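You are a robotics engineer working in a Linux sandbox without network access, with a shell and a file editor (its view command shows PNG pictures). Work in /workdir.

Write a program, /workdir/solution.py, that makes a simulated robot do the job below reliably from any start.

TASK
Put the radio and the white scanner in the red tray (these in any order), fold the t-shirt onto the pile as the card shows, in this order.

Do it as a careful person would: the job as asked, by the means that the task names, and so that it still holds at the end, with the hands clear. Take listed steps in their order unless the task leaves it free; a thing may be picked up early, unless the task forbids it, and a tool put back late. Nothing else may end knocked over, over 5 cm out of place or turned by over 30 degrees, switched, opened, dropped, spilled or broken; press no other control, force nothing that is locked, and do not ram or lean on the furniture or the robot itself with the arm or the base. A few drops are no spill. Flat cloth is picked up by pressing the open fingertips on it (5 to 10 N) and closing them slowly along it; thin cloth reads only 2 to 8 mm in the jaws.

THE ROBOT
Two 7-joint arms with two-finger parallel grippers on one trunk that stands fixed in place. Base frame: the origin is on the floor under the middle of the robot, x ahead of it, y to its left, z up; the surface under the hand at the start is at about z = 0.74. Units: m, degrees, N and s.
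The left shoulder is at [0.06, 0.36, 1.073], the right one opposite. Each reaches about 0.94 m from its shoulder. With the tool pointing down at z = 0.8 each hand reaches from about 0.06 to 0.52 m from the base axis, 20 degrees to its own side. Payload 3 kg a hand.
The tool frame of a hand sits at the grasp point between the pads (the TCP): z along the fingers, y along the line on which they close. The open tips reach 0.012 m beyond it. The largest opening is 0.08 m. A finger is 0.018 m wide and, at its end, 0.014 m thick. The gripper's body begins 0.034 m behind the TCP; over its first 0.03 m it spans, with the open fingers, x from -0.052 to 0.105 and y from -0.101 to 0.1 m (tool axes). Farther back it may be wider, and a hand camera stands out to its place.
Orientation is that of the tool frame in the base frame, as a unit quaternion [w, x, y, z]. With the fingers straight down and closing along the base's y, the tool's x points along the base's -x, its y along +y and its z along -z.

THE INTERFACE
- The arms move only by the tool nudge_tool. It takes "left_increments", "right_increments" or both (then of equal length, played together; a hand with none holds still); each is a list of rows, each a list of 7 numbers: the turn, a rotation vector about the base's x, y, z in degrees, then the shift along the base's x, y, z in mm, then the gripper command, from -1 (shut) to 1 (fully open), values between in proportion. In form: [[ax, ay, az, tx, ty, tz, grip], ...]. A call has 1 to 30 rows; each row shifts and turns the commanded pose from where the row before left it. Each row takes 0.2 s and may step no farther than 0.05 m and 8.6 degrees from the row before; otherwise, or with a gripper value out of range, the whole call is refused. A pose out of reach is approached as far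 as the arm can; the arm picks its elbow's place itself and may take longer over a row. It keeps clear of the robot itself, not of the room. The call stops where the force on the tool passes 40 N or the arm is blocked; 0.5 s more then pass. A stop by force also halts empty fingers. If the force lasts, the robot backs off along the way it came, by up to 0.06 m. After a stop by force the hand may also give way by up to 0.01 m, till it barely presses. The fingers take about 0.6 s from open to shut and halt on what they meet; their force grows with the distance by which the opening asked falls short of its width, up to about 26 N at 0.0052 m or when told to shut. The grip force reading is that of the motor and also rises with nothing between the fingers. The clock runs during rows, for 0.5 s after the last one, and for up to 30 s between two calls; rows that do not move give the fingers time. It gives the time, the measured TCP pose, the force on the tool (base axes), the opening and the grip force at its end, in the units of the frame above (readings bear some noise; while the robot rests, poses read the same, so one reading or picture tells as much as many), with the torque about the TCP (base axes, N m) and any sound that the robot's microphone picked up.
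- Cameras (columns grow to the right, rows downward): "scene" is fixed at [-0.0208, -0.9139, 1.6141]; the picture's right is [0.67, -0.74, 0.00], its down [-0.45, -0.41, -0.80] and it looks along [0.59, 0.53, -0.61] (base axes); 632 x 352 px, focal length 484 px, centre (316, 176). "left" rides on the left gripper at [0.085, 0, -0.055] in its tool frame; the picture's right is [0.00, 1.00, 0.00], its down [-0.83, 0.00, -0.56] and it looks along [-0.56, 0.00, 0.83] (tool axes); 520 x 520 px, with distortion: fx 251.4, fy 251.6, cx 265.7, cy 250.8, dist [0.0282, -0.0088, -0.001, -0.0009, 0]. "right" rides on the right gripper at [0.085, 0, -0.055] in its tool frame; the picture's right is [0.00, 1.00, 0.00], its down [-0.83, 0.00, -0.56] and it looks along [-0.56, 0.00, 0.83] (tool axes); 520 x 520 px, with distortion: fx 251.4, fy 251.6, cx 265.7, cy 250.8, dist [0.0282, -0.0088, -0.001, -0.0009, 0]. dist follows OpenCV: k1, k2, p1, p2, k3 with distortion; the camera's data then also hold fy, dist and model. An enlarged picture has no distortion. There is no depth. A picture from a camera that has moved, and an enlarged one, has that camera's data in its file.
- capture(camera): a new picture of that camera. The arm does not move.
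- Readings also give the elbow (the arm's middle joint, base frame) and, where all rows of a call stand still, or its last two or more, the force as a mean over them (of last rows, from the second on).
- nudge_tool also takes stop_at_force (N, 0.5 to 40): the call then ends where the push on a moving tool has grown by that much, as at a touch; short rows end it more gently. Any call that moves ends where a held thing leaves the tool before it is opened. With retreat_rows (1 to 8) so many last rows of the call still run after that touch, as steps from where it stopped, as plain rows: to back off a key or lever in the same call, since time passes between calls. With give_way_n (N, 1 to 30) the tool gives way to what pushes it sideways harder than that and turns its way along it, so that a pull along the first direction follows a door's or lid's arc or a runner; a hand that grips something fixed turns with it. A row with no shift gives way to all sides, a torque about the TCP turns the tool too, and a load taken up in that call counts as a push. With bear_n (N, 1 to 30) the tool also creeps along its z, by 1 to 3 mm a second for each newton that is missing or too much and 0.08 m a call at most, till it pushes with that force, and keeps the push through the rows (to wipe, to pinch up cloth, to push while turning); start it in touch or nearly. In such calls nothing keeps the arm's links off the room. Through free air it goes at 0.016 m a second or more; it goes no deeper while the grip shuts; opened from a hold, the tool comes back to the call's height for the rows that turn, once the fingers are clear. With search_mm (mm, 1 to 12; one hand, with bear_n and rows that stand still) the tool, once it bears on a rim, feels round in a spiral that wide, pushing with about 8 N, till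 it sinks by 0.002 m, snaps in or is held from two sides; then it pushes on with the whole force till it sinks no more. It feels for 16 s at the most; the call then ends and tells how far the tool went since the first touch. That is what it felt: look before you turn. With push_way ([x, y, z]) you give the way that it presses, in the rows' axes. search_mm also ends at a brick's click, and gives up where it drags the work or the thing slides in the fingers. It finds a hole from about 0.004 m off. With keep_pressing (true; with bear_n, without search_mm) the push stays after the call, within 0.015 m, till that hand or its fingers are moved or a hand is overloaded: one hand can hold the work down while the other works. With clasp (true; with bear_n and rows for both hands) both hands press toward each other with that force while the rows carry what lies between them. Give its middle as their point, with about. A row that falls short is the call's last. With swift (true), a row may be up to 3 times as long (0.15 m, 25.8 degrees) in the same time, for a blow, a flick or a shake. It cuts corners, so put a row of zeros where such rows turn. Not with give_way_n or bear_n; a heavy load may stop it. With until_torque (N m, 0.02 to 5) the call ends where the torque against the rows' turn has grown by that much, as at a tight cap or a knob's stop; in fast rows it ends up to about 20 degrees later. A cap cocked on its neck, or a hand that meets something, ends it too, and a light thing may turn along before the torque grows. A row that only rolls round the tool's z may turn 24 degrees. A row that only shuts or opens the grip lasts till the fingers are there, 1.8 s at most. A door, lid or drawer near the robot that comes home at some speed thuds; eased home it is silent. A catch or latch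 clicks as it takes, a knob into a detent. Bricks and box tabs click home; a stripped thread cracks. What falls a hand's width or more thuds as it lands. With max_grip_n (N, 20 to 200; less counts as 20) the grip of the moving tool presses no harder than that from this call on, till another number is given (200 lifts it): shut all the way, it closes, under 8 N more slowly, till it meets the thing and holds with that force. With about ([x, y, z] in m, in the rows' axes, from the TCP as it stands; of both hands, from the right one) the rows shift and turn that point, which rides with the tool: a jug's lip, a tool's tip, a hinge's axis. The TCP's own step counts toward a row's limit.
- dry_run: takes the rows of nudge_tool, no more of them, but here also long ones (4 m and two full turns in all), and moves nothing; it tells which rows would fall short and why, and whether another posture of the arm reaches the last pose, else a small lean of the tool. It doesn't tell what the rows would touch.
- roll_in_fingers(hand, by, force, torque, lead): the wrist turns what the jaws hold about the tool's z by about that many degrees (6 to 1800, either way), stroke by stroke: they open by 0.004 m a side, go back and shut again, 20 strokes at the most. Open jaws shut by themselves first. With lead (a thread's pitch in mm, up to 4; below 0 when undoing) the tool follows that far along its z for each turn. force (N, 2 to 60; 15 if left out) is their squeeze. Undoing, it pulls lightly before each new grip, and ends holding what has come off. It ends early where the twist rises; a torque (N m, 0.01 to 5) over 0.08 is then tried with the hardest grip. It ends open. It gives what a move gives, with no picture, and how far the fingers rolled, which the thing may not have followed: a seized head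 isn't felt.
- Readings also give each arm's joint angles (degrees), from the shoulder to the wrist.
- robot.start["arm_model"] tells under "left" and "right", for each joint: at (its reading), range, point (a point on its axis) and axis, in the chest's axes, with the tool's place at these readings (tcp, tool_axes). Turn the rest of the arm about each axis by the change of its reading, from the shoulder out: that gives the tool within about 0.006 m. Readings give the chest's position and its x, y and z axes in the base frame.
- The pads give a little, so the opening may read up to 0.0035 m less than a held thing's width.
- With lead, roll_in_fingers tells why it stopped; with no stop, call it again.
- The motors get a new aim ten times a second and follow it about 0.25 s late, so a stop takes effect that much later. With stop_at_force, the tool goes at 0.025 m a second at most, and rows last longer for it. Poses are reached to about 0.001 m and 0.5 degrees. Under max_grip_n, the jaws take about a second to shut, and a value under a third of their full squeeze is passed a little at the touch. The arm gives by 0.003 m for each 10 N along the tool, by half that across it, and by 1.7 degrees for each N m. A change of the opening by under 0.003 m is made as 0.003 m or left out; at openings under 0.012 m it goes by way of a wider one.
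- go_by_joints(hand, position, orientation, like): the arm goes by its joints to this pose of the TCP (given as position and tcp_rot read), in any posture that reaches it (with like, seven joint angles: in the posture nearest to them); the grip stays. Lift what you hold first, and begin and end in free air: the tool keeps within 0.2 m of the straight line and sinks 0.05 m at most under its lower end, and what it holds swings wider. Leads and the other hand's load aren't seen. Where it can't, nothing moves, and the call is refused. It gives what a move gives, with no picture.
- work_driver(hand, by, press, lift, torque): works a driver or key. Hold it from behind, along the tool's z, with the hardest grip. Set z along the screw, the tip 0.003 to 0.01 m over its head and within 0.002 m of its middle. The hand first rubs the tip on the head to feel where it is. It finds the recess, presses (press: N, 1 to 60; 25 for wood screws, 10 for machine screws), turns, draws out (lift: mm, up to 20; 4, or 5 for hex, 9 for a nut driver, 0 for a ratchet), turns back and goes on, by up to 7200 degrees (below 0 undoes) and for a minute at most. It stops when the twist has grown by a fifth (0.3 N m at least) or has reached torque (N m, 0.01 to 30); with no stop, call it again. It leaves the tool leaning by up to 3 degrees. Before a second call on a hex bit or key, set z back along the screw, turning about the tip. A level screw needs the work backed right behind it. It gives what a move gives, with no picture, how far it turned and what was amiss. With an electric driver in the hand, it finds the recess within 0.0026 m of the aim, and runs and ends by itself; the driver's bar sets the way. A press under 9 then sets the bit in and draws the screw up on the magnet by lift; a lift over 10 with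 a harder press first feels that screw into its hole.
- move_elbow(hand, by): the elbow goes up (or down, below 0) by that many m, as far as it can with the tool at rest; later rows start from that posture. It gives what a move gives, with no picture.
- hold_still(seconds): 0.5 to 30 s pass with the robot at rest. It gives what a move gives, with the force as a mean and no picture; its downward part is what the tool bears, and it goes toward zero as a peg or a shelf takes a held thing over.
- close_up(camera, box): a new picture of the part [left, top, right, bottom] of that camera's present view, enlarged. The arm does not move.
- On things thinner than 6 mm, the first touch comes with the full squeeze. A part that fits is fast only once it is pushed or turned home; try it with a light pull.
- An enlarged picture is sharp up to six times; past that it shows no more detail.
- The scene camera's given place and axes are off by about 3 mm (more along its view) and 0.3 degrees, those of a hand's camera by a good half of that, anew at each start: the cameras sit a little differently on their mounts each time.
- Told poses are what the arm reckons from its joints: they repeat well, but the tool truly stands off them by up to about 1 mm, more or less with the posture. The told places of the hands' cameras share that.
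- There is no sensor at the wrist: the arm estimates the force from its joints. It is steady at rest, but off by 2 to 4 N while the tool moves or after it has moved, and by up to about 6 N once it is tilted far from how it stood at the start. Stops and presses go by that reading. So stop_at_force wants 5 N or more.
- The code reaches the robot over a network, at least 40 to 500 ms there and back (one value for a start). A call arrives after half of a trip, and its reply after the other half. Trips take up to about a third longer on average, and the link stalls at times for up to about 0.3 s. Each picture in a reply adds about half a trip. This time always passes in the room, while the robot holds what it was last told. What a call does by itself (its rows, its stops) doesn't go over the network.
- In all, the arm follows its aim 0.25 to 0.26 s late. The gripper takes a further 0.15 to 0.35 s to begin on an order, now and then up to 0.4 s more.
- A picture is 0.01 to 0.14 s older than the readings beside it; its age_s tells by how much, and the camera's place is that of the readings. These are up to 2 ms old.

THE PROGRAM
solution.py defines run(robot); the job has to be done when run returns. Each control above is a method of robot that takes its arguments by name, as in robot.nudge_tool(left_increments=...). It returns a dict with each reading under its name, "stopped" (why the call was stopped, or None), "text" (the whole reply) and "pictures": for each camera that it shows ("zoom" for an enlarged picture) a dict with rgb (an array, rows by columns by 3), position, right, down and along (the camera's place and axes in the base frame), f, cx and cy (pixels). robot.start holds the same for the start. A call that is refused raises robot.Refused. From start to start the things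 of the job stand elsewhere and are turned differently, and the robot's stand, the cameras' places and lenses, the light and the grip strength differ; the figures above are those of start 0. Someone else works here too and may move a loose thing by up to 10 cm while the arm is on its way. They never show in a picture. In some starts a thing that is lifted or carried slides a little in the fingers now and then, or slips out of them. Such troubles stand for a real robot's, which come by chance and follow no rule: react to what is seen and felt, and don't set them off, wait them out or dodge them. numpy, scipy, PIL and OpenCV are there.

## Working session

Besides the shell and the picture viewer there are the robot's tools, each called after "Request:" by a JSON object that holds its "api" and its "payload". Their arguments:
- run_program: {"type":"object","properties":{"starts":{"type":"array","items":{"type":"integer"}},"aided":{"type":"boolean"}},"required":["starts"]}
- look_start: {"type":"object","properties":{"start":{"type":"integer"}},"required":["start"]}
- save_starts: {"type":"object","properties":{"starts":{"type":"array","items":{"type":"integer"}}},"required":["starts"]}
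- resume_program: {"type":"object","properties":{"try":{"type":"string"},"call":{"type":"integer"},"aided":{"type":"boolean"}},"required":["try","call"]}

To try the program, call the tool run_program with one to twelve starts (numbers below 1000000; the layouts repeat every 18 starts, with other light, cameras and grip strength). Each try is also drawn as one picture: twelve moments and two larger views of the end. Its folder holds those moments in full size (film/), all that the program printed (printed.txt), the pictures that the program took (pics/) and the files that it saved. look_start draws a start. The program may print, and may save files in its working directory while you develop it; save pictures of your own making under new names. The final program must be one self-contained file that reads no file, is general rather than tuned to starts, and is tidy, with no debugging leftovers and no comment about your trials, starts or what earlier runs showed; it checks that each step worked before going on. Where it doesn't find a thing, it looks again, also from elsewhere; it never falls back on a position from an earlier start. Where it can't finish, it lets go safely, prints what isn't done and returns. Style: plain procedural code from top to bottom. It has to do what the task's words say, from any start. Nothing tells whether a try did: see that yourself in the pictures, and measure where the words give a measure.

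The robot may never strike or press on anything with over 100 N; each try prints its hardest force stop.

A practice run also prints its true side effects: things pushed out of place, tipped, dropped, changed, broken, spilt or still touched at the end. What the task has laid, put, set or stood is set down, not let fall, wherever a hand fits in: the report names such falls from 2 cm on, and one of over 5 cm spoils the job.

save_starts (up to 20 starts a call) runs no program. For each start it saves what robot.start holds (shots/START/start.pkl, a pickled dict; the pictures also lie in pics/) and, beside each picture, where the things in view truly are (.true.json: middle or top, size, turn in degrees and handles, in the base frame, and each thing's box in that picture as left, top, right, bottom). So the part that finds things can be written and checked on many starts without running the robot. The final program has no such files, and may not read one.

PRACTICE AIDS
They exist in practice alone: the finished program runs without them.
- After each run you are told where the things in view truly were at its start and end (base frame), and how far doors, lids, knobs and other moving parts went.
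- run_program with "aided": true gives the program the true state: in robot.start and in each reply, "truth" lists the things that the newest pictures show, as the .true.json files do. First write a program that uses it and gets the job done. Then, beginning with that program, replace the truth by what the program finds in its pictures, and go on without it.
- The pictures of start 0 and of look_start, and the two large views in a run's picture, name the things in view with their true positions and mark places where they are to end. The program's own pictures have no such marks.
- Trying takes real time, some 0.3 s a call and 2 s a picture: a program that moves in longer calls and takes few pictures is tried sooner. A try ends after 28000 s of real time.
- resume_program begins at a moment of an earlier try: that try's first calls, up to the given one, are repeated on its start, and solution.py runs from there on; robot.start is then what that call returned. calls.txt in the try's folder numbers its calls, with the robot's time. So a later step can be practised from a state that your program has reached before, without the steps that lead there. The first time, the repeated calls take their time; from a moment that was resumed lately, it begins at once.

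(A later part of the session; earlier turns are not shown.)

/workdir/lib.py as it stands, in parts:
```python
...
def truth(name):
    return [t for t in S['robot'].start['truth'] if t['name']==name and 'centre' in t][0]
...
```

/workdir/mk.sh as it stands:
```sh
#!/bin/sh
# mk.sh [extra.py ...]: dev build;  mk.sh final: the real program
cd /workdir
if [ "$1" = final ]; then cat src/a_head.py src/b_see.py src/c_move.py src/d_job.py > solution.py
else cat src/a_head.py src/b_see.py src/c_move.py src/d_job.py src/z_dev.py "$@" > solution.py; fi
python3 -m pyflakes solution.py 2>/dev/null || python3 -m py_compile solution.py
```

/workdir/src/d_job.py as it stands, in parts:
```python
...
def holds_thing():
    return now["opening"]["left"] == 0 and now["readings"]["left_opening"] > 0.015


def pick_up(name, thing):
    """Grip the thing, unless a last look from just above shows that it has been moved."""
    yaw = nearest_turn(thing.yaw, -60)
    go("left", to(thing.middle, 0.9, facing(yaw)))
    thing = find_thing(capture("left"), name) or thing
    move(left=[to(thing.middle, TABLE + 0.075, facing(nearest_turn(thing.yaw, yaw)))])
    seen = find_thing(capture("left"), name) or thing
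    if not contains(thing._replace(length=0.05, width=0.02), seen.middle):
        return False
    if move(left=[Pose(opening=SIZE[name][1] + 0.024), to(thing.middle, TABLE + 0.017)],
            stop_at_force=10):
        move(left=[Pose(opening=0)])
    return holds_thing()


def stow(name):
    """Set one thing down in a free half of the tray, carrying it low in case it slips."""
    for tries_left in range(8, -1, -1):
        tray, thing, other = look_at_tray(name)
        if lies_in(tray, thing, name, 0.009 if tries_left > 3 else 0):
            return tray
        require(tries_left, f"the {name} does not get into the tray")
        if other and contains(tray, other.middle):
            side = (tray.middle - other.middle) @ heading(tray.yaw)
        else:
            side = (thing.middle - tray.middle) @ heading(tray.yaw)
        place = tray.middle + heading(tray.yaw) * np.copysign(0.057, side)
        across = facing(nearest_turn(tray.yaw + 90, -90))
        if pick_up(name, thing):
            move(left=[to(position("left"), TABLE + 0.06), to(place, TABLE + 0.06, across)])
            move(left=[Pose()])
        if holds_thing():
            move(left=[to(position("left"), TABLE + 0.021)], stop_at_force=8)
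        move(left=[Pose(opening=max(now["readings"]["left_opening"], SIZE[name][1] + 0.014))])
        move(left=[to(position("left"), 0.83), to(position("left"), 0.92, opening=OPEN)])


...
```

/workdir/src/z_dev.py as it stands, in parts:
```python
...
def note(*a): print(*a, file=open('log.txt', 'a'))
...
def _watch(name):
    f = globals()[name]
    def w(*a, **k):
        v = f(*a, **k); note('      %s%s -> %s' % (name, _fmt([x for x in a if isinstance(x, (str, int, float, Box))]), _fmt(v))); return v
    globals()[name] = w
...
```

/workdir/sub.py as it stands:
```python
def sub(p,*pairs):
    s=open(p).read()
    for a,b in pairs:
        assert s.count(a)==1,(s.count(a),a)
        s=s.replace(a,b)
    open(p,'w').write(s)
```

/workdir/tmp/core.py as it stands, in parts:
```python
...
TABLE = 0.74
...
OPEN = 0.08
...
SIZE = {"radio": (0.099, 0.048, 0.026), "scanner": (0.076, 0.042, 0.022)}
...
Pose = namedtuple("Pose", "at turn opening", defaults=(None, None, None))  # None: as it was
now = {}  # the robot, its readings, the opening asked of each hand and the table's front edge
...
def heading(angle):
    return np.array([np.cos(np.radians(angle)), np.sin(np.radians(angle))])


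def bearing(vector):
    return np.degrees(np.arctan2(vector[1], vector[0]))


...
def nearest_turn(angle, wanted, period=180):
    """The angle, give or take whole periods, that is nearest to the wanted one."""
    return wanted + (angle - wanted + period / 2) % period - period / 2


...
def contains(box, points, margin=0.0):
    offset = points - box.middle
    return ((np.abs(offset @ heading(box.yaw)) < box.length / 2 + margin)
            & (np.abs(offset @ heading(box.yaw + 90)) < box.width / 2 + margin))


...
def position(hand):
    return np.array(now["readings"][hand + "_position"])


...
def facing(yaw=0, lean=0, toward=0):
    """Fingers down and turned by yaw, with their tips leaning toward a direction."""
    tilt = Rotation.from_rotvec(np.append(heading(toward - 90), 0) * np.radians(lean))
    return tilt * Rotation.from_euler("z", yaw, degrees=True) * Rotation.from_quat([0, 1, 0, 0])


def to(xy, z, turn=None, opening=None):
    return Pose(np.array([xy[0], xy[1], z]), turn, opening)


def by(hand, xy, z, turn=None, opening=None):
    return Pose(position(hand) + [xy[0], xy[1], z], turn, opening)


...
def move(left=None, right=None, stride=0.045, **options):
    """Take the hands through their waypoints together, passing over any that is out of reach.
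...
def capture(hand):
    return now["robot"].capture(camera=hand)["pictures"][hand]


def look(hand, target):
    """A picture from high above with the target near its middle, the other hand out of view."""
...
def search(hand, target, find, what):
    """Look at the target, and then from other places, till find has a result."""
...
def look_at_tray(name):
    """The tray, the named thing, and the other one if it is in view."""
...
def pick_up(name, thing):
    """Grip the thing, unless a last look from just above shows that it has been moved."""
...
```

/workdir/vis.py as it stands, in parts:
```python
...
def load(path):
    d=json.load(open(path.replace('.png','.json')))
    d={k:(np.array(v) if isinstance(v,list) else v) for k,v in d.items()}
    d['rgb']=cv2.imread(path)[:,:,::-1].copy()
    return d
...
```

View /workdir/tmp/fin.png

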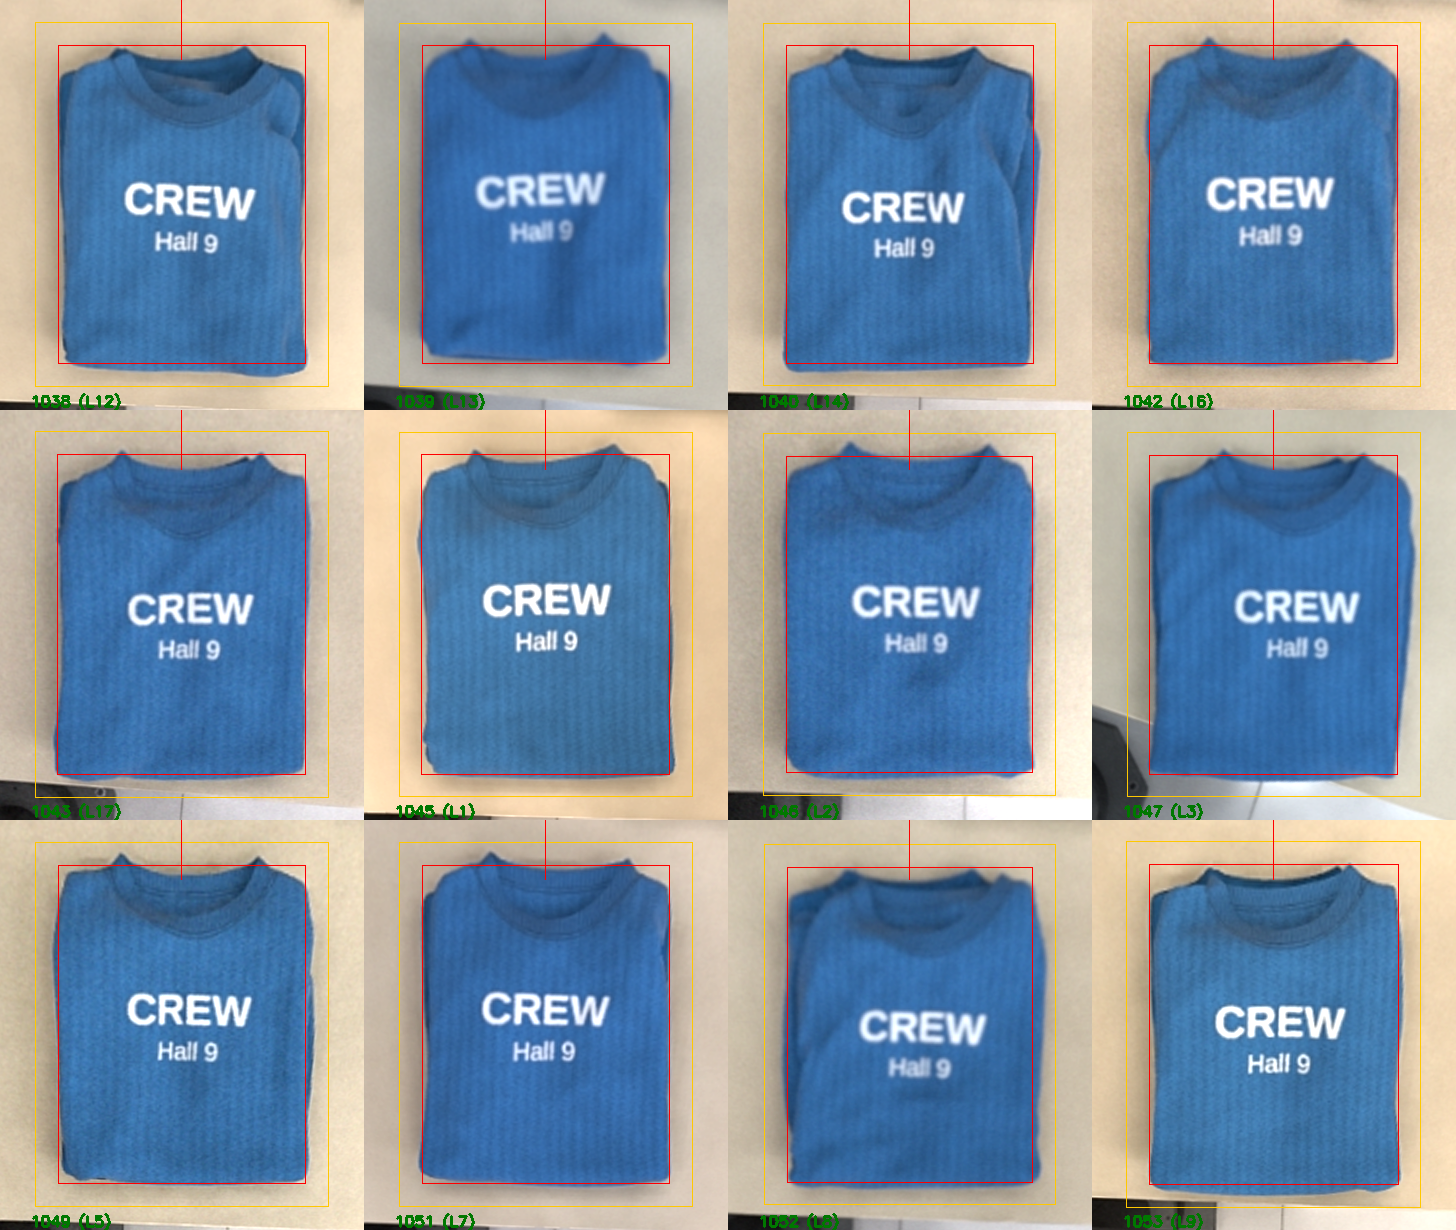

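Request:
{"api": "run_program", "payload": {"starts": [1206,1208,1209,1210,1212,1214,1216,1217,1218,1220,1221,1222]}}

```text
start 1206: the program ran to its end; ended at 323 s after 119 calls; force stops 0; side effects: none; picture: runs/041_start1206/film.png
truly, at the start (base frame, m): radio middle [0.536, 0.11, 0.753], turned 100.0 degrees; red tray top [0.52, 0.37, 0.744], turned -90.0 degrees; white scanner middle [0.646, 0.198, 0.751], turned 91.0 degrees; blue t-shirt middle [0.598, -0.207, 0.762], its own corners (two of the hem, then the upper outer ends) [[0.565, -0.283, 0.743], [0.381, -0.166, 0.742], [0.73, 0.066, 0.748], [0.513, -0.348, 0.741]], the middle of its top edge [0.802, -0.24, 0.742], 37% lying open; red tray middle [0.52, 0.37, 0.755], turned -90.0 degrees
truly, at the end (base frame, m): radio middle [0.578, 0.37, 0.757], turned 89.0 degrees; red tray top [0.52, 0.37, 0.744], turned -90.0 degrees; white scanner middle [0.464, 0.373, 0.755], turned 90.0 degrees; blue t-shirt middle [0.479, -0.625, 0.794], its own corners (two of the hem, then the upper outer ends) [[0.593, -0.6, 0.795], [0.623, -0.701, 0.783], [0.573, -0.712, 0.802], [0.56, -0.542, 0.802]], the middle of its top edge [0.66, -0.623, 0.781], 27% lying open; red tray middle [0.52, 0.37, 0.755], turned -90.0 degrees

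start 1208: the program ran to its end; ended at 115 s after 84 calls; force stops 3, the hardest at 40 N; side effects: none; picture: runs/041_start1208/film.png
truly, at the start (base frame, m): radio middle [0.3, 0.021, 0.753], turned -95.0 degrees; red tray top [0.47, 0.22, 0.744], turned -90.0 degrees; white scanner middle [0.396, -0.018, 0.751], turned -47.0 degrees; blue t-shirt middle [0.565, -0.345, 0.762], its own corners (two of the hem, then the upper outer ends) [[0.54, -0.424, 0.743], [0.345, -0.327, 0.742], [0.668, -0.06, 0.748], [0.495, -0.494, 0.741]], the middle of its top edge [0.772, -0.357, 0.742], 37% lying open; red tray middle [0.47, 0.22, 0.755], turned -90.0 degrees
truly, at the end (base frame, m): radio middle [0.399, 0.187, 0.766], turned -87.0 degrees; red tray top [0.47, 0.22, 0.744], turned -90.0 degrees; white scanner middle [0.396, -0.018, 0.751], turned -47.0 degrees; blue t-shirt middle [0.565, -0.345, 0.762], its own corners (two of the hem, then the upper outer ends) [[0.54, -0.424, 0.743], [0.345, -0.327, 0.742], [0.668, -0.06, 0.748], [0.495, -0.494, 0.741]], the middle of its top edge [0.772, -0.357, 0.742], 37% lying open
Not done: the radio in the tray, the scanner in the tray, the t-shirt folded on its pile (the radio does not get into the tray).

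start 1209: the program ran to its end; ended at 265 s after 119 calls; force stops 0; side effects: none; picture: runs/041_start1209/film.png
truly, at the start (base frame, m): radio middle [0.556, -0.043, 0.753], turned -142.0 degrees; red tray top [0.67, 0.27, 0.744], turned -90.0 degrees; white scanner middle [0.706, 0.06, 0.751], turned -19.0 degrees; blue t-shirt middle [0.7, -0.306, 0.762], its own corners (two of the hem, then the upper outer ends) [[0.667, -0.382, 0.743], [0.484, -0.265, 0.742], [0.834, -0.034, 0.748], [0.615, -0.447, 0.741]], the middle of its top edge [0.905, -0.34, 0.742], 37% lying open; red tray middle [0.67, 0.27, 0.755], turned -90.0 degrees
truly, at the end (base frame, m): radio middle [0.613, 0.262, 0.757], turned -91.0 degrees; red tray top [0.67, 0.27, 0.744], turned -90.0 degrees; white scanner middle [0.727, 0.271, 0.755], turned -90.0 degrees; blue t-shirt middle [0.644, -0.677, 0.793], its own corners (two of the hem, then the upper outer ends) [[0.773, -0.611, 0.781], [0.806, -0.722, 0.784], [0.736, -0.748, 0.8], [0.708, -0.585, 0.807]], the middle of its top edge [0.819, -0.651, 0.781], 28% lying open

start 1210: the program ran to its end; ended at 319 s after 127 calls; force stops 0; side effects: none; picture: runs/041_start1210/film.png
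truly, at the start (base frame, m): radio middle [0.388, 0.159, 0.753], turned 179.0 degrees; red tray top [0.47, 0.42, 0.744], turned -90.0 degrees; white scanner middle [0.627, 0.248, 0.751], turned -118.0 degrees; blue t-shirt middle [0.581, -0.14, 0.762], its own corners (two of the hem, then the upper outer ends) [[0.558, -0.22, 0.743], [0.36, -0.129, 0.742], [0.675, 0.148, 0.748], [0.516, -0.291, 0.741]], the middle of its top edge [0.788, -0.146, 0.742], 37% lying open; red tray middle [0.47, 0.42, 0.755], turned -90.0 degrees
truly, at the end (base frame, m): radio middle [0.413, 0.424, 0.757], turned 89.0 degrees; red tray top [0.47, 0.42, 0.744], turned -90.0 degrees; white scanner middle [0.526, 0.425, 0.755], turned -90.0 degrees; blue t-shirt middle [0.404, -0.511, 0.794], its own corners (two of the hem, then the upper outer ends) [[0.529, -0.452, 0.783], [0.537, -0.574, 0.781], [0.494, -0.592, 0.802], [0.486, -0.442, 0.799]], the middle of its top edge [0.588, -0.503, 0.781], 28% lying open; red tray middle [0.47, 0.42, 0.755], turned -90.0 degrees

start 1212: the program ran to its end; ended at 275 s after 119 calls; force stops 0; side effects: none; picture: runs/041_start1212/film.png
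truly, at the start (base frame, m): radio middle [0.431, 0.11, 0.753], turned 81.0 degrees; red tray top [0.47, 0.37, 0.744], turned -90.0 degrees; white scanner middle [0.606, 0.232, 0.751], turned 73.0 degrees; blue t-shirt middle [0.487, -0.194, 0.762], its own corners (two of the hem, then the upper outer ends) [[0.457, -0.272, 0.743], [0.268, -0.163, 0.742], [0.608, 0.084, 0.748], [0.408, -0.338, 0.741]], the middle of its top edge [0.693, -0.219, 0.742], 37% lying open; red tray middle [0.47, 0.37, 0.755], turned -90.0 degrees
truly, at the end (base frame, m): radio middle [0.412, 0.369, 0.757], turned 90.0 degrees; red tray top [0.47, 0.37, 0.744], turned -90.0 degrees; white scanner middle [0.527, 0.369, 0.755], turned 90.0 degrees; blue t-shirt middle [0.408, -0.565, 0.794], its own corners (two of the hem, then the upper outer ends) [[0.534, -0.531, 0.781], [0.566, -0.665, 0.784], [0.492, -0.631, 0.79], [0.481, -0.499, 0.8]], the middle of its top edge [0.577, -0.58, 0.781], 26% lying open; red tray middle [0.47, 0.37, 0.755], turned -90.0 degrees

start 1214: the program ran to its end; ended at 283 s after 119 calls; force stops 0; side effects: none; picture: runs/041_start1214/film.png
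truly, at the start (base frame, m): radio middle [0.546, 0.135, 0.753], turned -3.0 degrees; red tray top [0.52, 0.42, 0.744], turned -90.0 degrees; white scanner middle [0.587, 0.245, 0.751], turned -35.0 degrees; blue t-shirt middle [0.549, -0.141, 0.762], its own corners (two of the hem, then the upper outer ends) [[0.512, -0.215, 0.743], [0.335, -0.088, 0.742], [0.697, 0.124, 0.748], [0.456, -0.277, 0.741]], the middle of its top edge [0.751, -0.186, 0.742], 37% lying open; red tray middle [0.52, 0.42, 0.755], turned -90.0 degrees
truly, at the end (base frame, m): radio middle [0.577, 0.416, 0.757], turned -91.0 degrees; red tray top [0.52, 0.42, 0.744], turned -90.0 degrees; white scanner middle [0.463, 0.421, 0.755], turned -90.0 degrees; blue t-shirt middle [0.495, -0.561, 0.796], its own corners (two of the hem, then the upper outer ends) [[0.625, -0.526, 0.783], [0.627, -0.637, 0.785], [0.591, -0.622, 0.799], [0.57, -0.492, 0.799]], the middle of its top edge [0.678, -0.554, 0.781], 27% lying open; red tray middle [0.52, 0.42, 0.755], turned -90.0 degrees

start 1216: the program ran to its end; ended at 291 s after 119 calls; force stops 0; side effects: none; picture: runs/041_start1216/film.png
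truly, at the start (base frame, m): radio middle [0.434, 0.099, 0.753], turned -116.0 degrees; red tray top [0.52, 0.37, 0.744], turned -90.0 degrees; white scanner middle [0.591, 0.206, 0.751], turned 76.0 degrees; blue t-shirt middle [0.547, -0.195, 0.762], its own corners (two of the hem, then the upper outer ends) [[0.516, -0.272, 0.743], [0.329, -0.161, 0.742], [0.671, 0.082, 0.748], [0.466, -0.339, 0.741]], the middle of its top edge [0.752, -0.222, 0.742], 37% lying open; red tray middle [0.52, 0.37, 0.755], turned -90.0 degrees
truly, at the end (base frame, m): radio middle [0.465, 0.368, 0.757], turned -90.0 degrees; red tray top [0.52, 0.37, 0.744], turned -90.0 degrees; white scanner middle [0.579, 0.378, 0.755], turned 90.0 degrees; blue t-shirt middle [0.5, -0.542, 0.796], its own corners (two of the hem, then the upper outer ends) [[0.628, -0.499, 0.798], [0.621, -0.632, 0.79], [0.573, -0.646, 0.812], [0.575, -0.5, 0.798]], the middle of its top edge [0.677, -0.57, 0.781], 27% lying open; red tray middle [0.52, 0.37, 0.755], turned -90.0 degrees

start 1217: the program ran to its end; ended at 294 s after 131 calls; force stops 0; side effects: none; picture: runs/041_start1217/film.png
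truly, at the start (base frame, m): radio middle [0.303, 0.047, 0.753], turned 151.0 degrees; red tray top [0.47, 0.22, 0.744], turned -90.0 degrees; white scanner middle [0.507, -0.018, 0.751], turned 122.0 degrees; blue t-shirt middle [0.497, -0.335, 0.762], its own corners (two of the hem, then the upper outer ends) [[0.467, -0.413, 0.743], [0.278, -0.303, 0.742], [0.619, -0.058, 0.748], [0.417, -0.479, 0.741]], the middle of its top edge [0.703, -0.361, 0.742], 37% lying open; red tray middle [0.47, 0.22, 0.755], turned -90.0 degrees
truly, at the end (base frame, m): radio middle [0.412, 0.22, 0.757], turned 91.0 degrees; red tray top [0.47, 0.22, 0.744], turned -90.0 degrees; white scanner middle [0.525, 0.221, 0.755], turned 90.0 degrees; blue t-shirt middle [0.432, -0.769, 0.796], its own corners (two of the hem, then the upper outer ends) [[0.564, -0.725, 0.794], [0.579, -0.842, 0.784], [0.529, -0.813, 0.799], [0.496, -0.697, 0.809]], the middle of its top edge [0.616, -0.754, 0.781], 27% lying open

start 1218: the program ran to its end; ended at 276 s after 119 calls; force stops 0; side effects: none; picture: runs/041_start1218/film.png
truly, at the start (base frame, m): radio middle [0.434, 0.019, 0.753], turned 60.0 degrees; red tray top [0.47, 0.27, 0.744], turned -90.0 degrees; white scanner middle [0.603, 0.088, 0.751], turned -44.0 degrees; blue t-shirt middle [0.498, -0.302, 0.762], its own corners (two of the hem, then the upper outer ends) [[0.467, -0.379, 0.743], [0.28, -0.268, 0.742], [0.622, -0.025, 0.748], [0.417, -0.445, 0.741]], the middle of its top edge [0.703, -0.33, 0.742], 37% lying open; red tray middle [0.47, 0.27, 0.755], turned -90.0 degrees
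truly, at the end (base frame, m): radio middle [0.412, 0.268, 0.757], turned 91.0 degrees; red tray top [0.47, 0.27, 0.744], turned -90.0 degrees; white scanner middle [0.526, 0.27, 0.755], turned -90.0 degrees; blue t-shirt middle [0.459, -0.698, 0.793], its own corners (two of the hem, then the upper outer ends) [[0.591, -0.655, 0.786], [0.593, -0.772, 0.782], [0.547, -0.764, 0.799], [0.53, -0.635, 0.794]], the middle of its top edge [0.644, -0.701, 0.781], 28% lying open; red tray middle [0.47, 0.27, 0.755], turned -90.0 degrees

start 1220: the program ran to its end; ended at 270 s after 120 calls; force stops 0; side effects: none; picture: runs/041_start1220/film.png
truly, at the start (base frame, m): radio middle [0.384, 0.106, 0.753], turned 24.0 degrees; red tray top [0.47, 0.37, 0.744], turned -90.0 degrees; white scanner middle [0.628, 0.19, 0.751], turned 46.0 degrees; blue t-shirt middle [0.527, -0.193, 0.762], its own corners (two of the hem, then the upper outer ends) [[0.492, -0.268, 0.743], [0.312, -0.144, 0.742], [0.671, 0.074, 0.748], [0.437, -0.331, 0.741]], the middle of its top edge [0.731, -0.235, 0.742], 37% lying open; red tray middle [0.47, 0.37, 0.755], turned -90.0 degrees
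truly, at the end (base frame, m): radio middle [0.416, 0.369, 0.757], turned -90.0 degrees; red tray top [0.47, 0.37, 0.744], turned -90.0 degrees; white scanner middle [0.529, 0.376, 0.755], turned 90.0 degrees; blue t-shirt middle [0.43, -0.538, 0.796], its own corners (two of the hem, then the upper outer ends) [[0.547, -0.504, 0.792], [0.567, -0.596, 0.783], [0.521, -0.613, 0.797], [0.508, -0.458, 0.809]], the middle of its top edge [0.602, -0.532, 0.781], 26% lying open; red tray middle [0.47, 0.37, 0.755], turned -90.0 degrees

start 1221: the program ran to its end; ended at 290 s after 129 calls; force stops 0; side effects: none; picture: runs/041_start1221/film.png
truly, at the start (base frame, m): radio middle [0.434, 0.164, 0.753], turned 150.0 degrees; red tray top [0.52, 0.42, 0.744], turned -90.0 degrees; white scanner middle [0.615, 0.234, 0.751], turned 113.0 degrees; blue t-shirt middle [0.576, -0.134, 0.762], its own corners (two of the hem, then the upper outer ends) [[0.548, -0.212, 0.743], [0.357, -0.106, 0.742], [0.693, 0.146, 0.748], [0.5, -0.28, 0.741]], the middle of its top edge [0.783, -0.156, 0.742], 37% lying open; red tray middle [0.52, 0.42, 0.755], turned -90.0 degrees
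truly, at the end (base frame, m): radio middle [0.463, 0.423, 0.757], turned 90.0 degrees; red tray top [0.52, 0.42, 0.744], turned -90.0 degrees; white scanner middle [0.578, 0.424, 0.755], turned 90.0 degrees; blue t-shirt middle [0.492, -0.549, 0.795], its own corners (two of the hem, then the upper outer ends) [[0.633, -0.468, 0.783], [0.64, -0.626, 0.785], [0.544, -0.61, 0.806], [0.566, -0.452, 0.805]], the middle of its top edge [0.672, -0.556, 0.781], 28% lying open; red tray middle [0.52, 0.42, 0.755], turned -90.0 degrees

start 1222: the program ran to its end; ended at 274 s after 119 calls; force stops 0; side effects: none; picture: runs/041_start1222/film.png
truly, at the start (base frame, m): radio middle [0.327, 0.173, 0.753], turned 33.0 degrees; red tray top [0.47, 0.37, 0.744], turned -90.0 degrees; white scanner middle [0.56, 0.154, 0.751], turned -111.0 degrees; blue t-shirt middle [0.464, -0.185, 0.762], its own corners (two of the hem, then the upper outer ends) [[0.422, -0.257, 0.743], [0.253, -0.119, 0.742], [0.628, 0.07, 0.748], [0.363, -0.315, 0.741]], the middle of its top edge [0.663, -0.243, 0.742], 37% lying open; red tray middle [0.47, 0.37, 0.755], turned -90.0 degrees
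truly, at the end (base frame, m): radio middle [0.414, 0.371, 0.757], turned 90.0 degrees; red tray top [0.47, 0.37, 0.744], turned -90.0 degrees; white scanner middle [0.528, 0.372, 0.755], turned -90.0 degrees; blue t-shirt middle [0.452, -0.638, 0.793], its own corners (two of the hem, then the upper outer ends) [[0.575, -0.605, 0.782], [0.57, -0.717, 0.783], [0.54, -0.719, 0.806], [0.544, -0.584, 0.797]], the middle of its top edge [0.636, -0.654, 0.781], 28% lying open; red tray middle [0.47, 0.37, 0.755], turned -90.0 degrees
```

```bash
cd /workdir; ls runs/041_start1208 runs/041_start1208/pics; cut -c1-260 runs/041_start1208/calls.txt | head -100
```

```text
runs/041_start1208:
calls.txt
film
film.png
pics
printed.txt
solution.py

runs/041_start1208/pics:
000_left.json
000_left.png
000_right.json
000_right.png
000_scene.json
000_scene.png
003_left.json
003_left.png
005_left.json
005_left.png
008_left.json
008_left.png
010_left.json
010_left.png
020_left.json
020_left.png
023_left.json
023_left.png
025_left.json
025_left.png
031_left.json
031_left.png
034_left.json
034_left.png
036_left.json
036_left.png
042_left.json
042_left.png
045_left.json
045_left.png
047_left.json
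047_left.png
053_left.json
053_left.png
056_left.json
056_left.png
058_left.json
058_left.png
064_left.json
064_left.png
067_left.json
067_left.png
069_left.json
069_left.png
075_left.json
075_left.png
078_left.json
078_left.png
080_left.json
080_left.png
086_left.json
086_left.png
089_left.json
089_left.png
091_left.json
091_left.png
097_left.json
097_left.png
1 2.0 s go_by_joints
2 3.8 s go_by_joints
3 3.8 s capture
4 4.9 s go_by_joints
5 5.0 s capture
6 7.9 s go_by_joints
7 8.0 s capture
8 9.1 s nudge_tool
9 9.2 s capture
10 12.6 s nudge_tool
11 14.3 s nudge_tool
12 16.4 s nudge_tool
13 17.2 s nudge_tool
14 18.6 s nudge_tool
15 20.1 s nudge_tool
16 22.9 s go_by_joints
17 23.0 s capture
18 26.1 s go_by_joints
19 26.2 s capture
20 27.3 s nudge_tool
21 27.4 s capture
22 30.1 s nudge_tool
23 30.9 s nudge_tool
24 32.5 s nudge_tool
25 35.3 s go_by_joints
26 35.4 s capture
27 38.5 s go_by_joints
28 38.5 s capture
29 39.7 s nudge_tool
30 39.8 s capture
31 42.7 s nudge_tool
32 43.5 s nudge_tool
33 45.1 s nudge_tool
34 48.0 s go_by_joints
35 48.0 s capture
36 51.1 s go_by_joints
37 51.2 s capture
38 52.3 s nudge_tool
39 52.4 s capture
40 55.2 s nudge_tool
41 56.0 s nudge_tool
42 57.6 s nudge_tool
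43 60.4 s go_by_joints
44 60.5 s capture
45 63.6 s go_by_joints
46 63.7 s capture
47 64.8 s nudge_tool
48 64.9 s capture
49 67.7 s nudge_tool
50 68.5 s nudge_tool
51 70.0 s nudge_tool
52 72.9 s go_by_joints
53 73.0 s capture
54 76.0 s go_by_joints
55 76.1 s capture
56 77.2 s nudge_tool
57 77.3 s capture
58 80.2 s nudge_tool
59 81.0 s nudge_tool
60 82.5 s nudge_tool
61 85.4 s go_by_joints
62 85.5 s capture
63 88.5 s go_by_joints
64 88.6 s capture
65 89.7 s nudge_tool
66 89.8 s capture
67 93.0 s nudge_tool
68 93.8 s nudge_tool
69 95.4 s nudge_tool
70 98.2 s go_by_joints
71 98.3 s capture
72 101.4 s go_by_joints
73 101.5 s capture
74 102.6 s nudge_tool
75 102.6 s capture
76 105.3 s nudge_tool
77 106.1 s nudge_tool
78 107.7 s nudge_tool
79 110.6 s go_by_joints
80 110.7 s capture
81 111.7 s nudge_tool
82 112.4 s nudge_tool
83 114.0 s nudge_tool
84 114.8 s nudge_tool
```

View /workdir/runs/041_start1208/film.png

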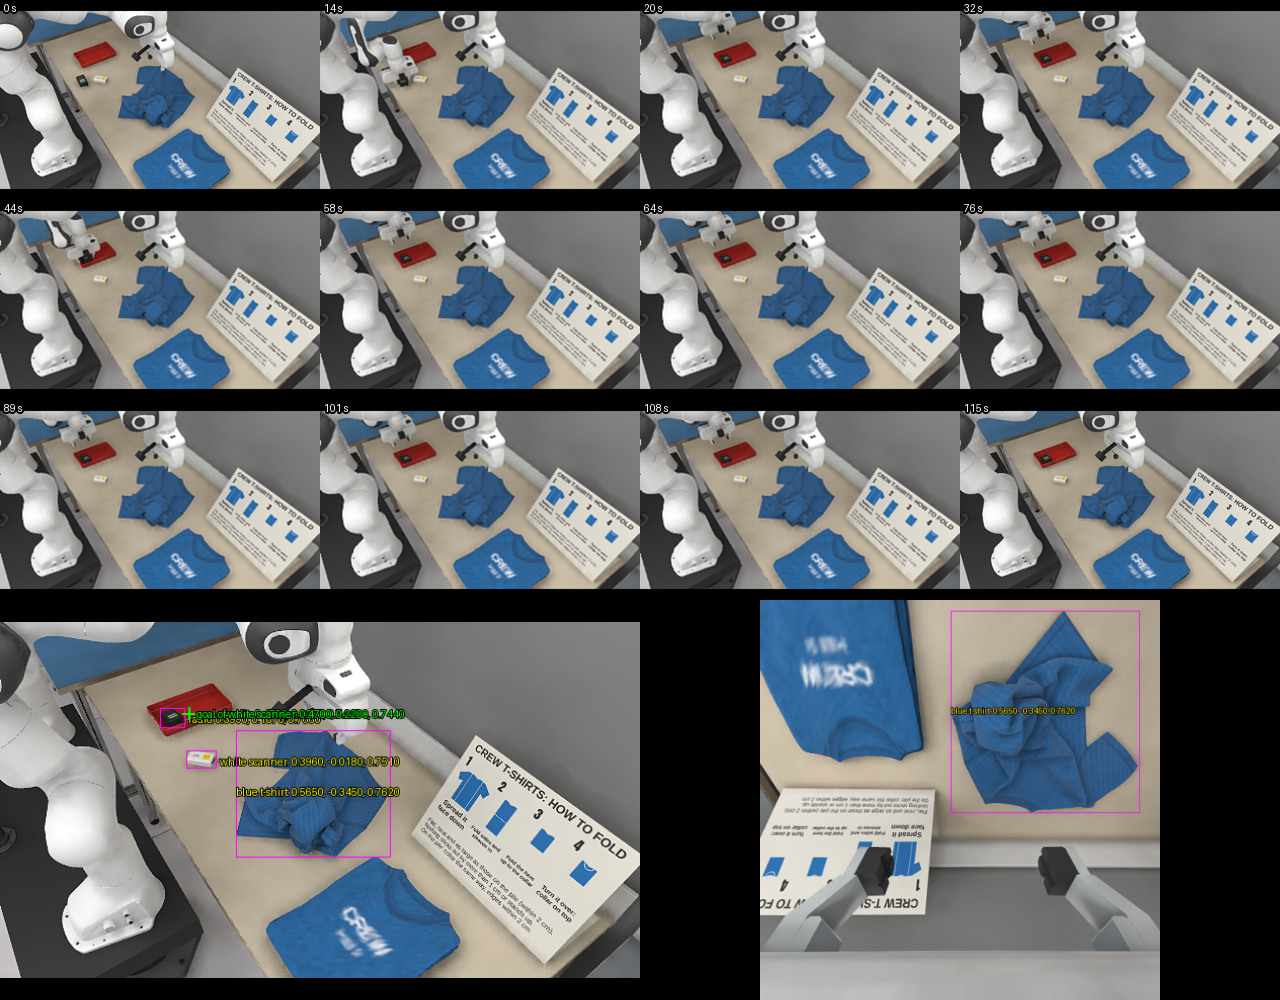

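```bash
cd /workdir; python3 - <<'EOF'
import cv2,numpy as np
d='runs/041_start1208/pics/'
ims=[cv2.imread(d+'%03d_left.png'%n) for n in (8,10,20,23,25,91)]
cv2.imwrite('tmp/a.png',np.vstack([np.hstack(ims[:3]),np.hstack(ims[3:])]))
EOF
```

```text
(no output)
```

View /workdir/tmp/a.png

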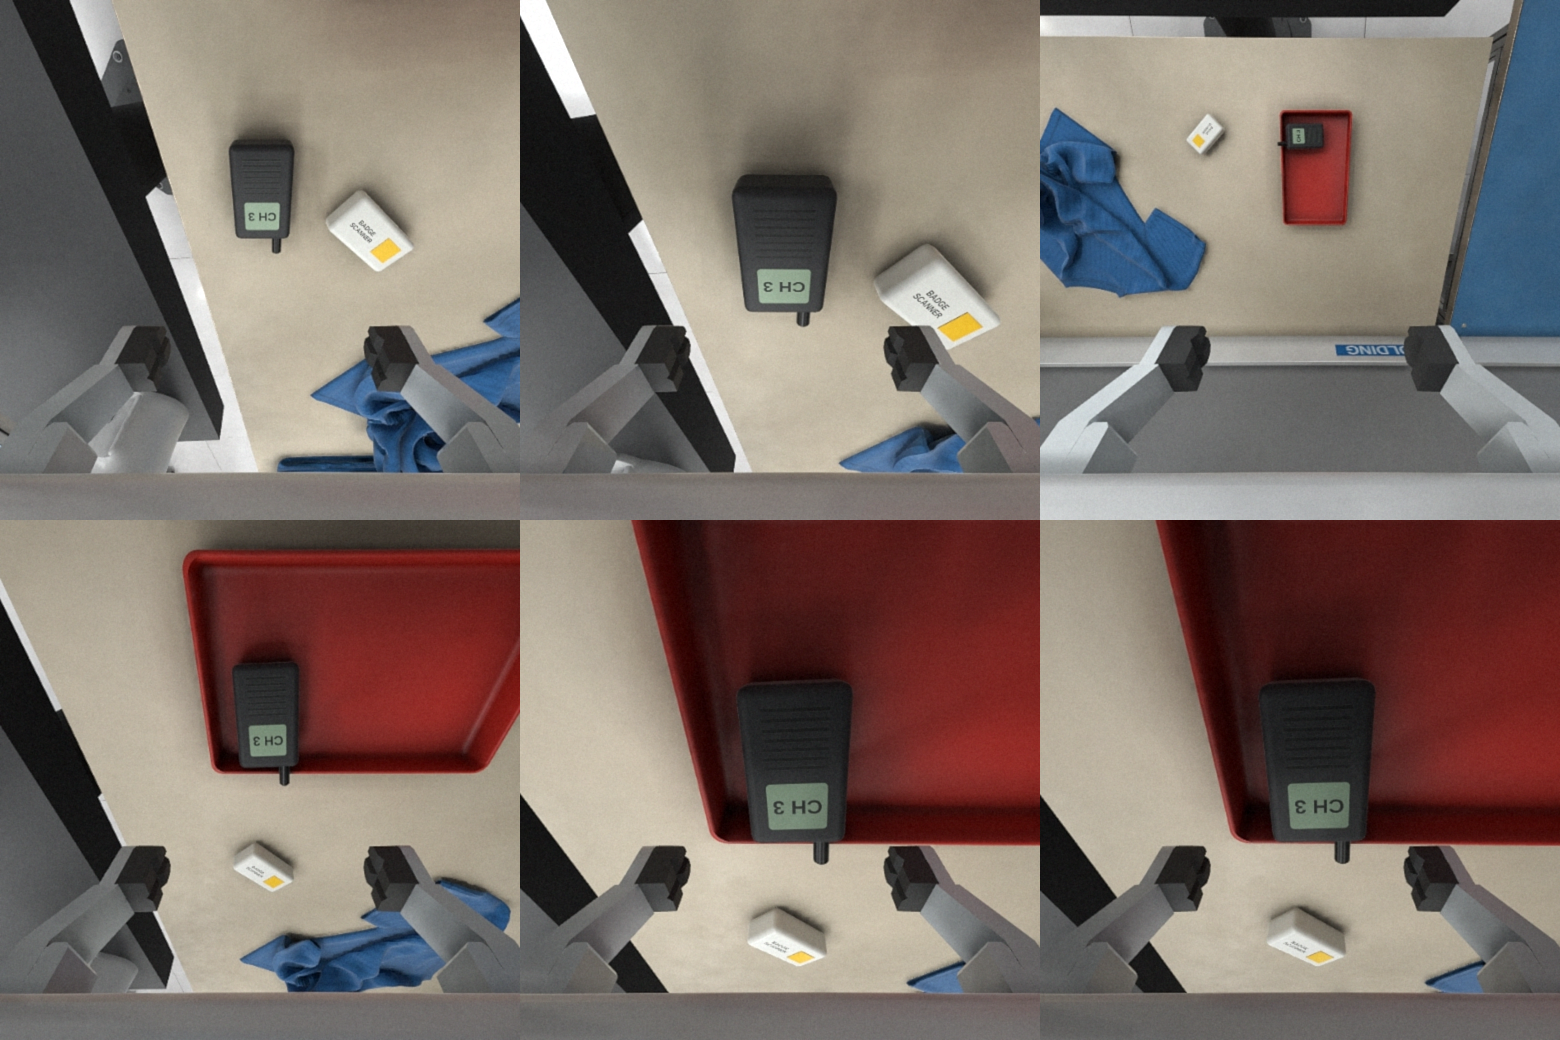

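```bash
cd /workdir; cat > tmp/x_rim0.py <<'EOF'

def main(robot):
    now.update(robot=robot, readings=robot.start, opening={"left": OPEN, "right": OPEN})
    now["table_edge"] = search("left", [0.5, 0.2], find_table_edge, "the table's edge")
    for _ in range(2):
        tray, thing, other = look_at_tray('radio')
        note('PICK', pick_up('radio', thing))
        move(left=[to(position("left"), 0.83), to(position("left"), 0.92, opening=OPEN)])
EOF
./mk.sh tmp/x_rim0.py; cat tmp/x_stow.py; cat sub.py
```

```text
def fold_shirt(tray):
    home = search("right", [now["table_edge"] + 0.24, -0.63], find_pile, "the pile")
def sub(p,*pairs):
    s=open(p).read()
    for a,b in pairs:
        assert s.count(a)==1,(s.count(a),a)
        s=s.replace(a,b)
    open(p,'w').write(s)
```

Request:
{"api": "resume_program", "payload": {"try": "041_start1208", "call": 15, "aided": true}}

```text
start 1208: the program ran to its end; ended at 45 s after 19 calls; force stops 0; side effects: none; picture: runs/042_start1208/film.png
truly, at the start (base frame, m): radio middle [0.3, 0.021, 0.753], turned -95.0 degrees; red tray top [0.47, 0.22, 0.744], turned -90.0 degrees; white scanner middle [0.396, -0.018, 0.751], turned -47.0 degrees; blue t-shirt middle [0.565, -0.345, 0.762], its own corners (two of the hem, then the upper outer ends) [[0.54, -0.424, 0.743], [0.345, -0.327, 0.742], [0.668, -0.06, 0.748], [0.495, -0.494, 0.741]], the middle of its top edge [0.772, -0.357, 0.742], 37% lying open; red tray middle [0.47, 0.22, 0.755], turned -90.0 degrees
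truly, at the end (base frame, m): radio middle [0.399, 0.187, 0.766], turned -88.0 degrees; red tray top [0.47, 0.22, 0.744], turned -90.0 degrees; white scanner middle [0.396, -0.018, 0.751], turned -47.0 degrees; blue t-shirt middle [0.565, -0.345, 0.762], its own corners (two of the hem, then the upper outer ends) [[0.54, -0.424, 0.743], [0.345, -0.327, 0.742], [0.668, -0.06, 0.748], [0.495, -0.494, 0.741]], the middle of its top edge [0.772, -0.357, 0.742], 37% lying open; red tray middle [0.47, 0.22, 0.755], turned -90.0 degrees
```

```bash
cd /workdir; cut -c1-260 runs/042_start1208/log.txt; python3 - <<'EOF'
import json
T=[json.loads(l) for l in open('/workdir/runs/042_start1208/truth.txt')]
seen=set()
for k,t in T:
    if t['name'] not in seen and 'shirt' not in t['name']: seen.add(t['name']); print(t)
EOF
```

```text
  1 main:905/go:382              t=23/14 l [0.54 0.2  1.28] F[2.2, 0.3, 0.7] o0.0800 
  2 main:905/capture:390         PIC left
      find_table_edge() -> 0.2210
  3 main:907/go:382              t=24/16 l [0.521 0.2   1.28 ] F[0.8, 2.5, -0.2] o0.0800 
  4 main:907/capture:390         PIC left
      find_thing(radio) -> ([0.397, 0.189] -90.0000 0.0990 0.0550)
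      find_thing(scanner) -> ([0.3945, -0.0216] -46.8476 0.0782 0.0414)
      find_tray() -> ([0.471, 0.222] 0.0000 0.2390 0.1490)
  5 main:908/go:382              t=27/18 l [0.397 0.189 0.901] F[1.0, -1.0, 0.7] o0.0800 
  6 main:908/capture:390         PIC left
      find_thing(radio) -> ([0.394, 0.179] -90.0000 0.1110 0.0690)
  7 main:908/pick_up:486         t=29/20 l [0.394 0.18  0.815] F[2.0, 0.7, 0.0] o0.0800 
  8 main:908/capture:390         PIC left
      find_thing(radio) -> None
  9 main:908/pick_up:490         t=32/23 l [0.394 0.179 0.782] F[3.2, 0.6, 0.8] o0.0720 STOP stopped in row 3 (left hand): the force on the tool changed by as much as was asked; the commanded pose now lies on the row's line, as far along as the tool got
PICK False
 10 main:909                     t=33/24 l [0.394 0.179 0.92 ] F[0.5, 0.1, 0.0] o0.0800 
 11 main:907/go:382              t=36/26 l [0.521 0.2   1.28 ] F[2.5, -0.2, 1.1] o0.0800 
 12 main:907/capture:390         PIC left
      find_thing(radio) -> ([0.397, 0.189] -90.0000 0.0990 0.0550)
      find_thing(scanner) -> ([0.3945, -0.0215] -45.0001 0.0774 0.0420)
      find_tray() -> ([0.471, 0.222] 0.0000 0.2390 0.1490)
 13 main:908/go:382              t=39/29 l [0.397 0.188 0.9  ] F[3.2, 0.7, -0.8] o0.0800 
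 14 main:908/capture:390         PIC left
      find_thing(radio) -> ([0.394, 0.179] -90.0000 0.1110 0.0690)
 15 main:908/pick_up:486         t=40/30 l [0.394 0.18  0.815] F[0.6, 0.8, 0.7] o0.0800 
 16 main:908/capture:390         PIC left
      find_thing(radio) -> None
 17 main:908/pick_up:490         t=44/33 l [0.394 0.178 0.782] F[0.7, 0.2, 2.3] o0.0720 STOP stopped in row 3 (left hand): the force on the tool changed by as much as was asked; the commanded pose now lies on the row's line, as far along as the tool got
PICK False
 18 main:909                     t=45/34 l [0.394 0.179 0.92 ] F[1.2, 1.7, 0.2] o0.0800 
 19                              PIC scene
{'name': 'radio', 'centre': [0.399, 0.187, 0.766], 'size': [0.099, 0.048, 0.026], 'yaw': -88.0, 'tilt': 11, 'foot_top_z': [0.744, 0.788]}
{'name': 'red tray', 'top': [0.47, 0.22, 0.744], 'size': [0.14, 0.23], 'yaw': -90.0}
{'name': 'white scanner', 'centre': [0.396, -0.018, 0.751], 'size': [0.076, 0.042, 0.022], 'yaw': -47.0, 'tilt': 0, 'foot_top_z': [0.74, 0.762]}
```

```bash
cd /workdir; cp -r src tmp/src_v3; python3 - <<'EOF'
from sub import sub
sub('src/d_job.py',
('''def pick_up(name, thing):
    """Grip the thing, unless a last look from just above shows that it has been moved."""
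''','''def draw_off_rim(thing, tray):
    """Press the fingertips on the thing and draw it off the rim, to the side where it lies most."""
    way = heading(bearing(tray.middle - thing.middle) + (0 if contains(tray, thing.middle) else 180))
    move(left=[to(thing.middle, TABLE + 0.075), Pose(opening=0.004)])
    move(left=[to(thing.middle, TABLE + 0.028)], stride=0.003, stop_at_force=5)
    move(left=[by("left", 0.035 * way, 0)], stride=0.006, bear_n=5)
    move(left=[to(position("left"), TABLE + 0.075)])


def pick_up(name, thing, tray):
    """Grip the thing, unless a last look shows it moved or the tray's rim is in a finger's way."""
'''),
('''    if move(left=[Pose(opening=SIZE[name][1] + 0.024), to(thing.middle, TABLE + 0.017)],
            stop_at_force=10):
        move(left=[Pose(opening=0)])
    return holds_thing()
''','''    move(left=[Pose(opening=SIZE[name][1] + 0.024)])
    if move(left=[to(thing.middle, TABLE + 0.017)], stride=0.003, stop_at_force=8):
        move(left=[Pose(opening=0)])
    elif MODE:
        move(left=[by("left", [0, 0], 0.003), Pose(opening=0)])
        if not holds_thing():
            move(left=[Pose(opening=OPEN)])
            draw_off_rim(thing, tray)
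    else:
        draw_off_rim(thing, tray)
    return holds_thing()
'''),
('''        across = facing(nearest_turn(tray.yaw + 90, -90))
        if pick_up(name, thing):
            move(left=[to(position("left"), TABLE + 0.06), to(place, TABLE + 0.06, across)])
''','''        across = nearest_turn(tray.yaw + 90, -90)
        out = np.clip((thing.middle - place) @ heading(across), -0.135, 0.135) * heading(across)
        if pick_up(name, thing, tray):
            move(left=[to(position("left"), TABLE + 0.06),
                       to(place + out, TABLE + 0.06, facing(across)), to(place, TABLE + 0.06)])
'''))
EOF
cat > tmp/x_rim.py <<'EOF'

MODE = K % 2
for _n in ('pick_up', 'draw_off_rim'): _watch(_n)
def _truth(tag):
    T = {t['name']: t for t in now['robot'].capture(camera='scene').get('truth', []) if 'shirt' not in t['name'] and 'centre' in t}
    note(tag, _json.dumps({k: [t['centre'], t.get('yaw'), t.get('tilt')] for k, t in T.items()}))
def main(robot):
    now.update(robot=robot, readings=robot.start, opening={"left": OPEN, "right": OPEN})
    now["table_edge"] = search("left", [0.5, 0.2], find_table_edge, "the table's edge")
    rng = np.random.default_rng(K // 2)
    try:
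        for name in (['radio', 'scanner'] if K // 2 % 2 else ['scanner', 'radio']):
            stow(name)
            for trial in range(4):
                tray, thing, other = look_at_tray(name)
                if not pick_up(name, thing, tray): note('SKIP'); move(left=[Pose(opening=OPEN), to(position('left'), 0.92)]); stow(name); continue
                a, b = heading(tray.yaw), heading(tray.yaw + 90)
                s = np.sign((thing.middle - tray.middle) @ a)
                off = rng.uniform(-0.04, 0.045); yaw = rng.choice([rng.uniform(-150, 30), 0, -90]) + rng.normal(0, 5)
                if rng.random() < 0.65: at = tray.middle + s * a * rng.uniform(0.03, 0.12) - b * (0.075 + off)
                else: at = tray.middle + s * a * (0.12 + off) + b * rng.uniform(-0.075, 0.03)
                move(left=[to(position('left'), TABLE + 0.06), to(at, TABLE + 0.06, facing(yaw))])
                move(left=[Pose(opening=OPEN)]); move(left=[to(position('left'), 0.92)])
                look('left', tray.middle); _truth('DROP %s' % name)
                stow(name); _truth('DONE %s' % name)
    except Failed as e:
        note('FAILED', e); _truth('END x')
EOF
./mk.sh tmp/x_rim.py
cat > tmp/rim.py <<'EOF'
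import sys,glob,json,re,numpy as np
for d in sorted(glob.glob(f'runs/{sys.argv[1]}_start*'),key=lambda s:int(s.split('start')[-1])):
    k=int(d.split('start')[-1]); print(k,'mode',k%2); ev=''; t0=None
    tray0=[t for t in json.load(open(d+'/truth0.json')) if t['name']=='red tray' and 'centre' in t]
    for l in open(d+'/log.txt'):
        if 'pick_up(' in l: ev+='P' if 'True' in l else 'x'
        if 'draw_off_rim(' in l: ev+='d'
        if 'STOP' in l and 'as was asked' not in l: ev+='!' if 'left the tool' not in l else 's'
        if 'STOP' in l and 'as was asked' in l and 'pick_up' in l: ev+='r'
        m=re.match(r'(DROP|DONE|END) (\w+) (.*)',l)
        if l.startswith('FAILED') or l.startswith('SKIP'): print('    ',l.strip(),ev)
        if m:
            T=json.loads(m[3]); tr=T.get('red tray'); th=T.get({'radio':'radio','scanner':'white scanner'}.get(m[2]))
            if tr and t0 is None: t0=tr
            ref=tr or t0
            f=lambda t:'?' if not(t and ref) else '%s z%d y%d t%d'%((np.round((np.array(t[0][:2])-ref[0][:2])*1000)).astype(int).tolist(),t[0][2]*1000,t[1],t[2] or 0)
            if m[1]=='DROP': s='   %-7s %-30s'%(m[2],f(th)); ev=''
            elif m[1]=='DONE': print(s,'%-12s -> %-26s tray'%(ev,f(th)),'?' if not tr else (np.round((np.array(tr[0][:2])-t0[0][:2])*1000).astype(int).tolist(),tr[1]-t0[1]))
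            else: print(s,T)
EOF
```

```text
(no output)
```

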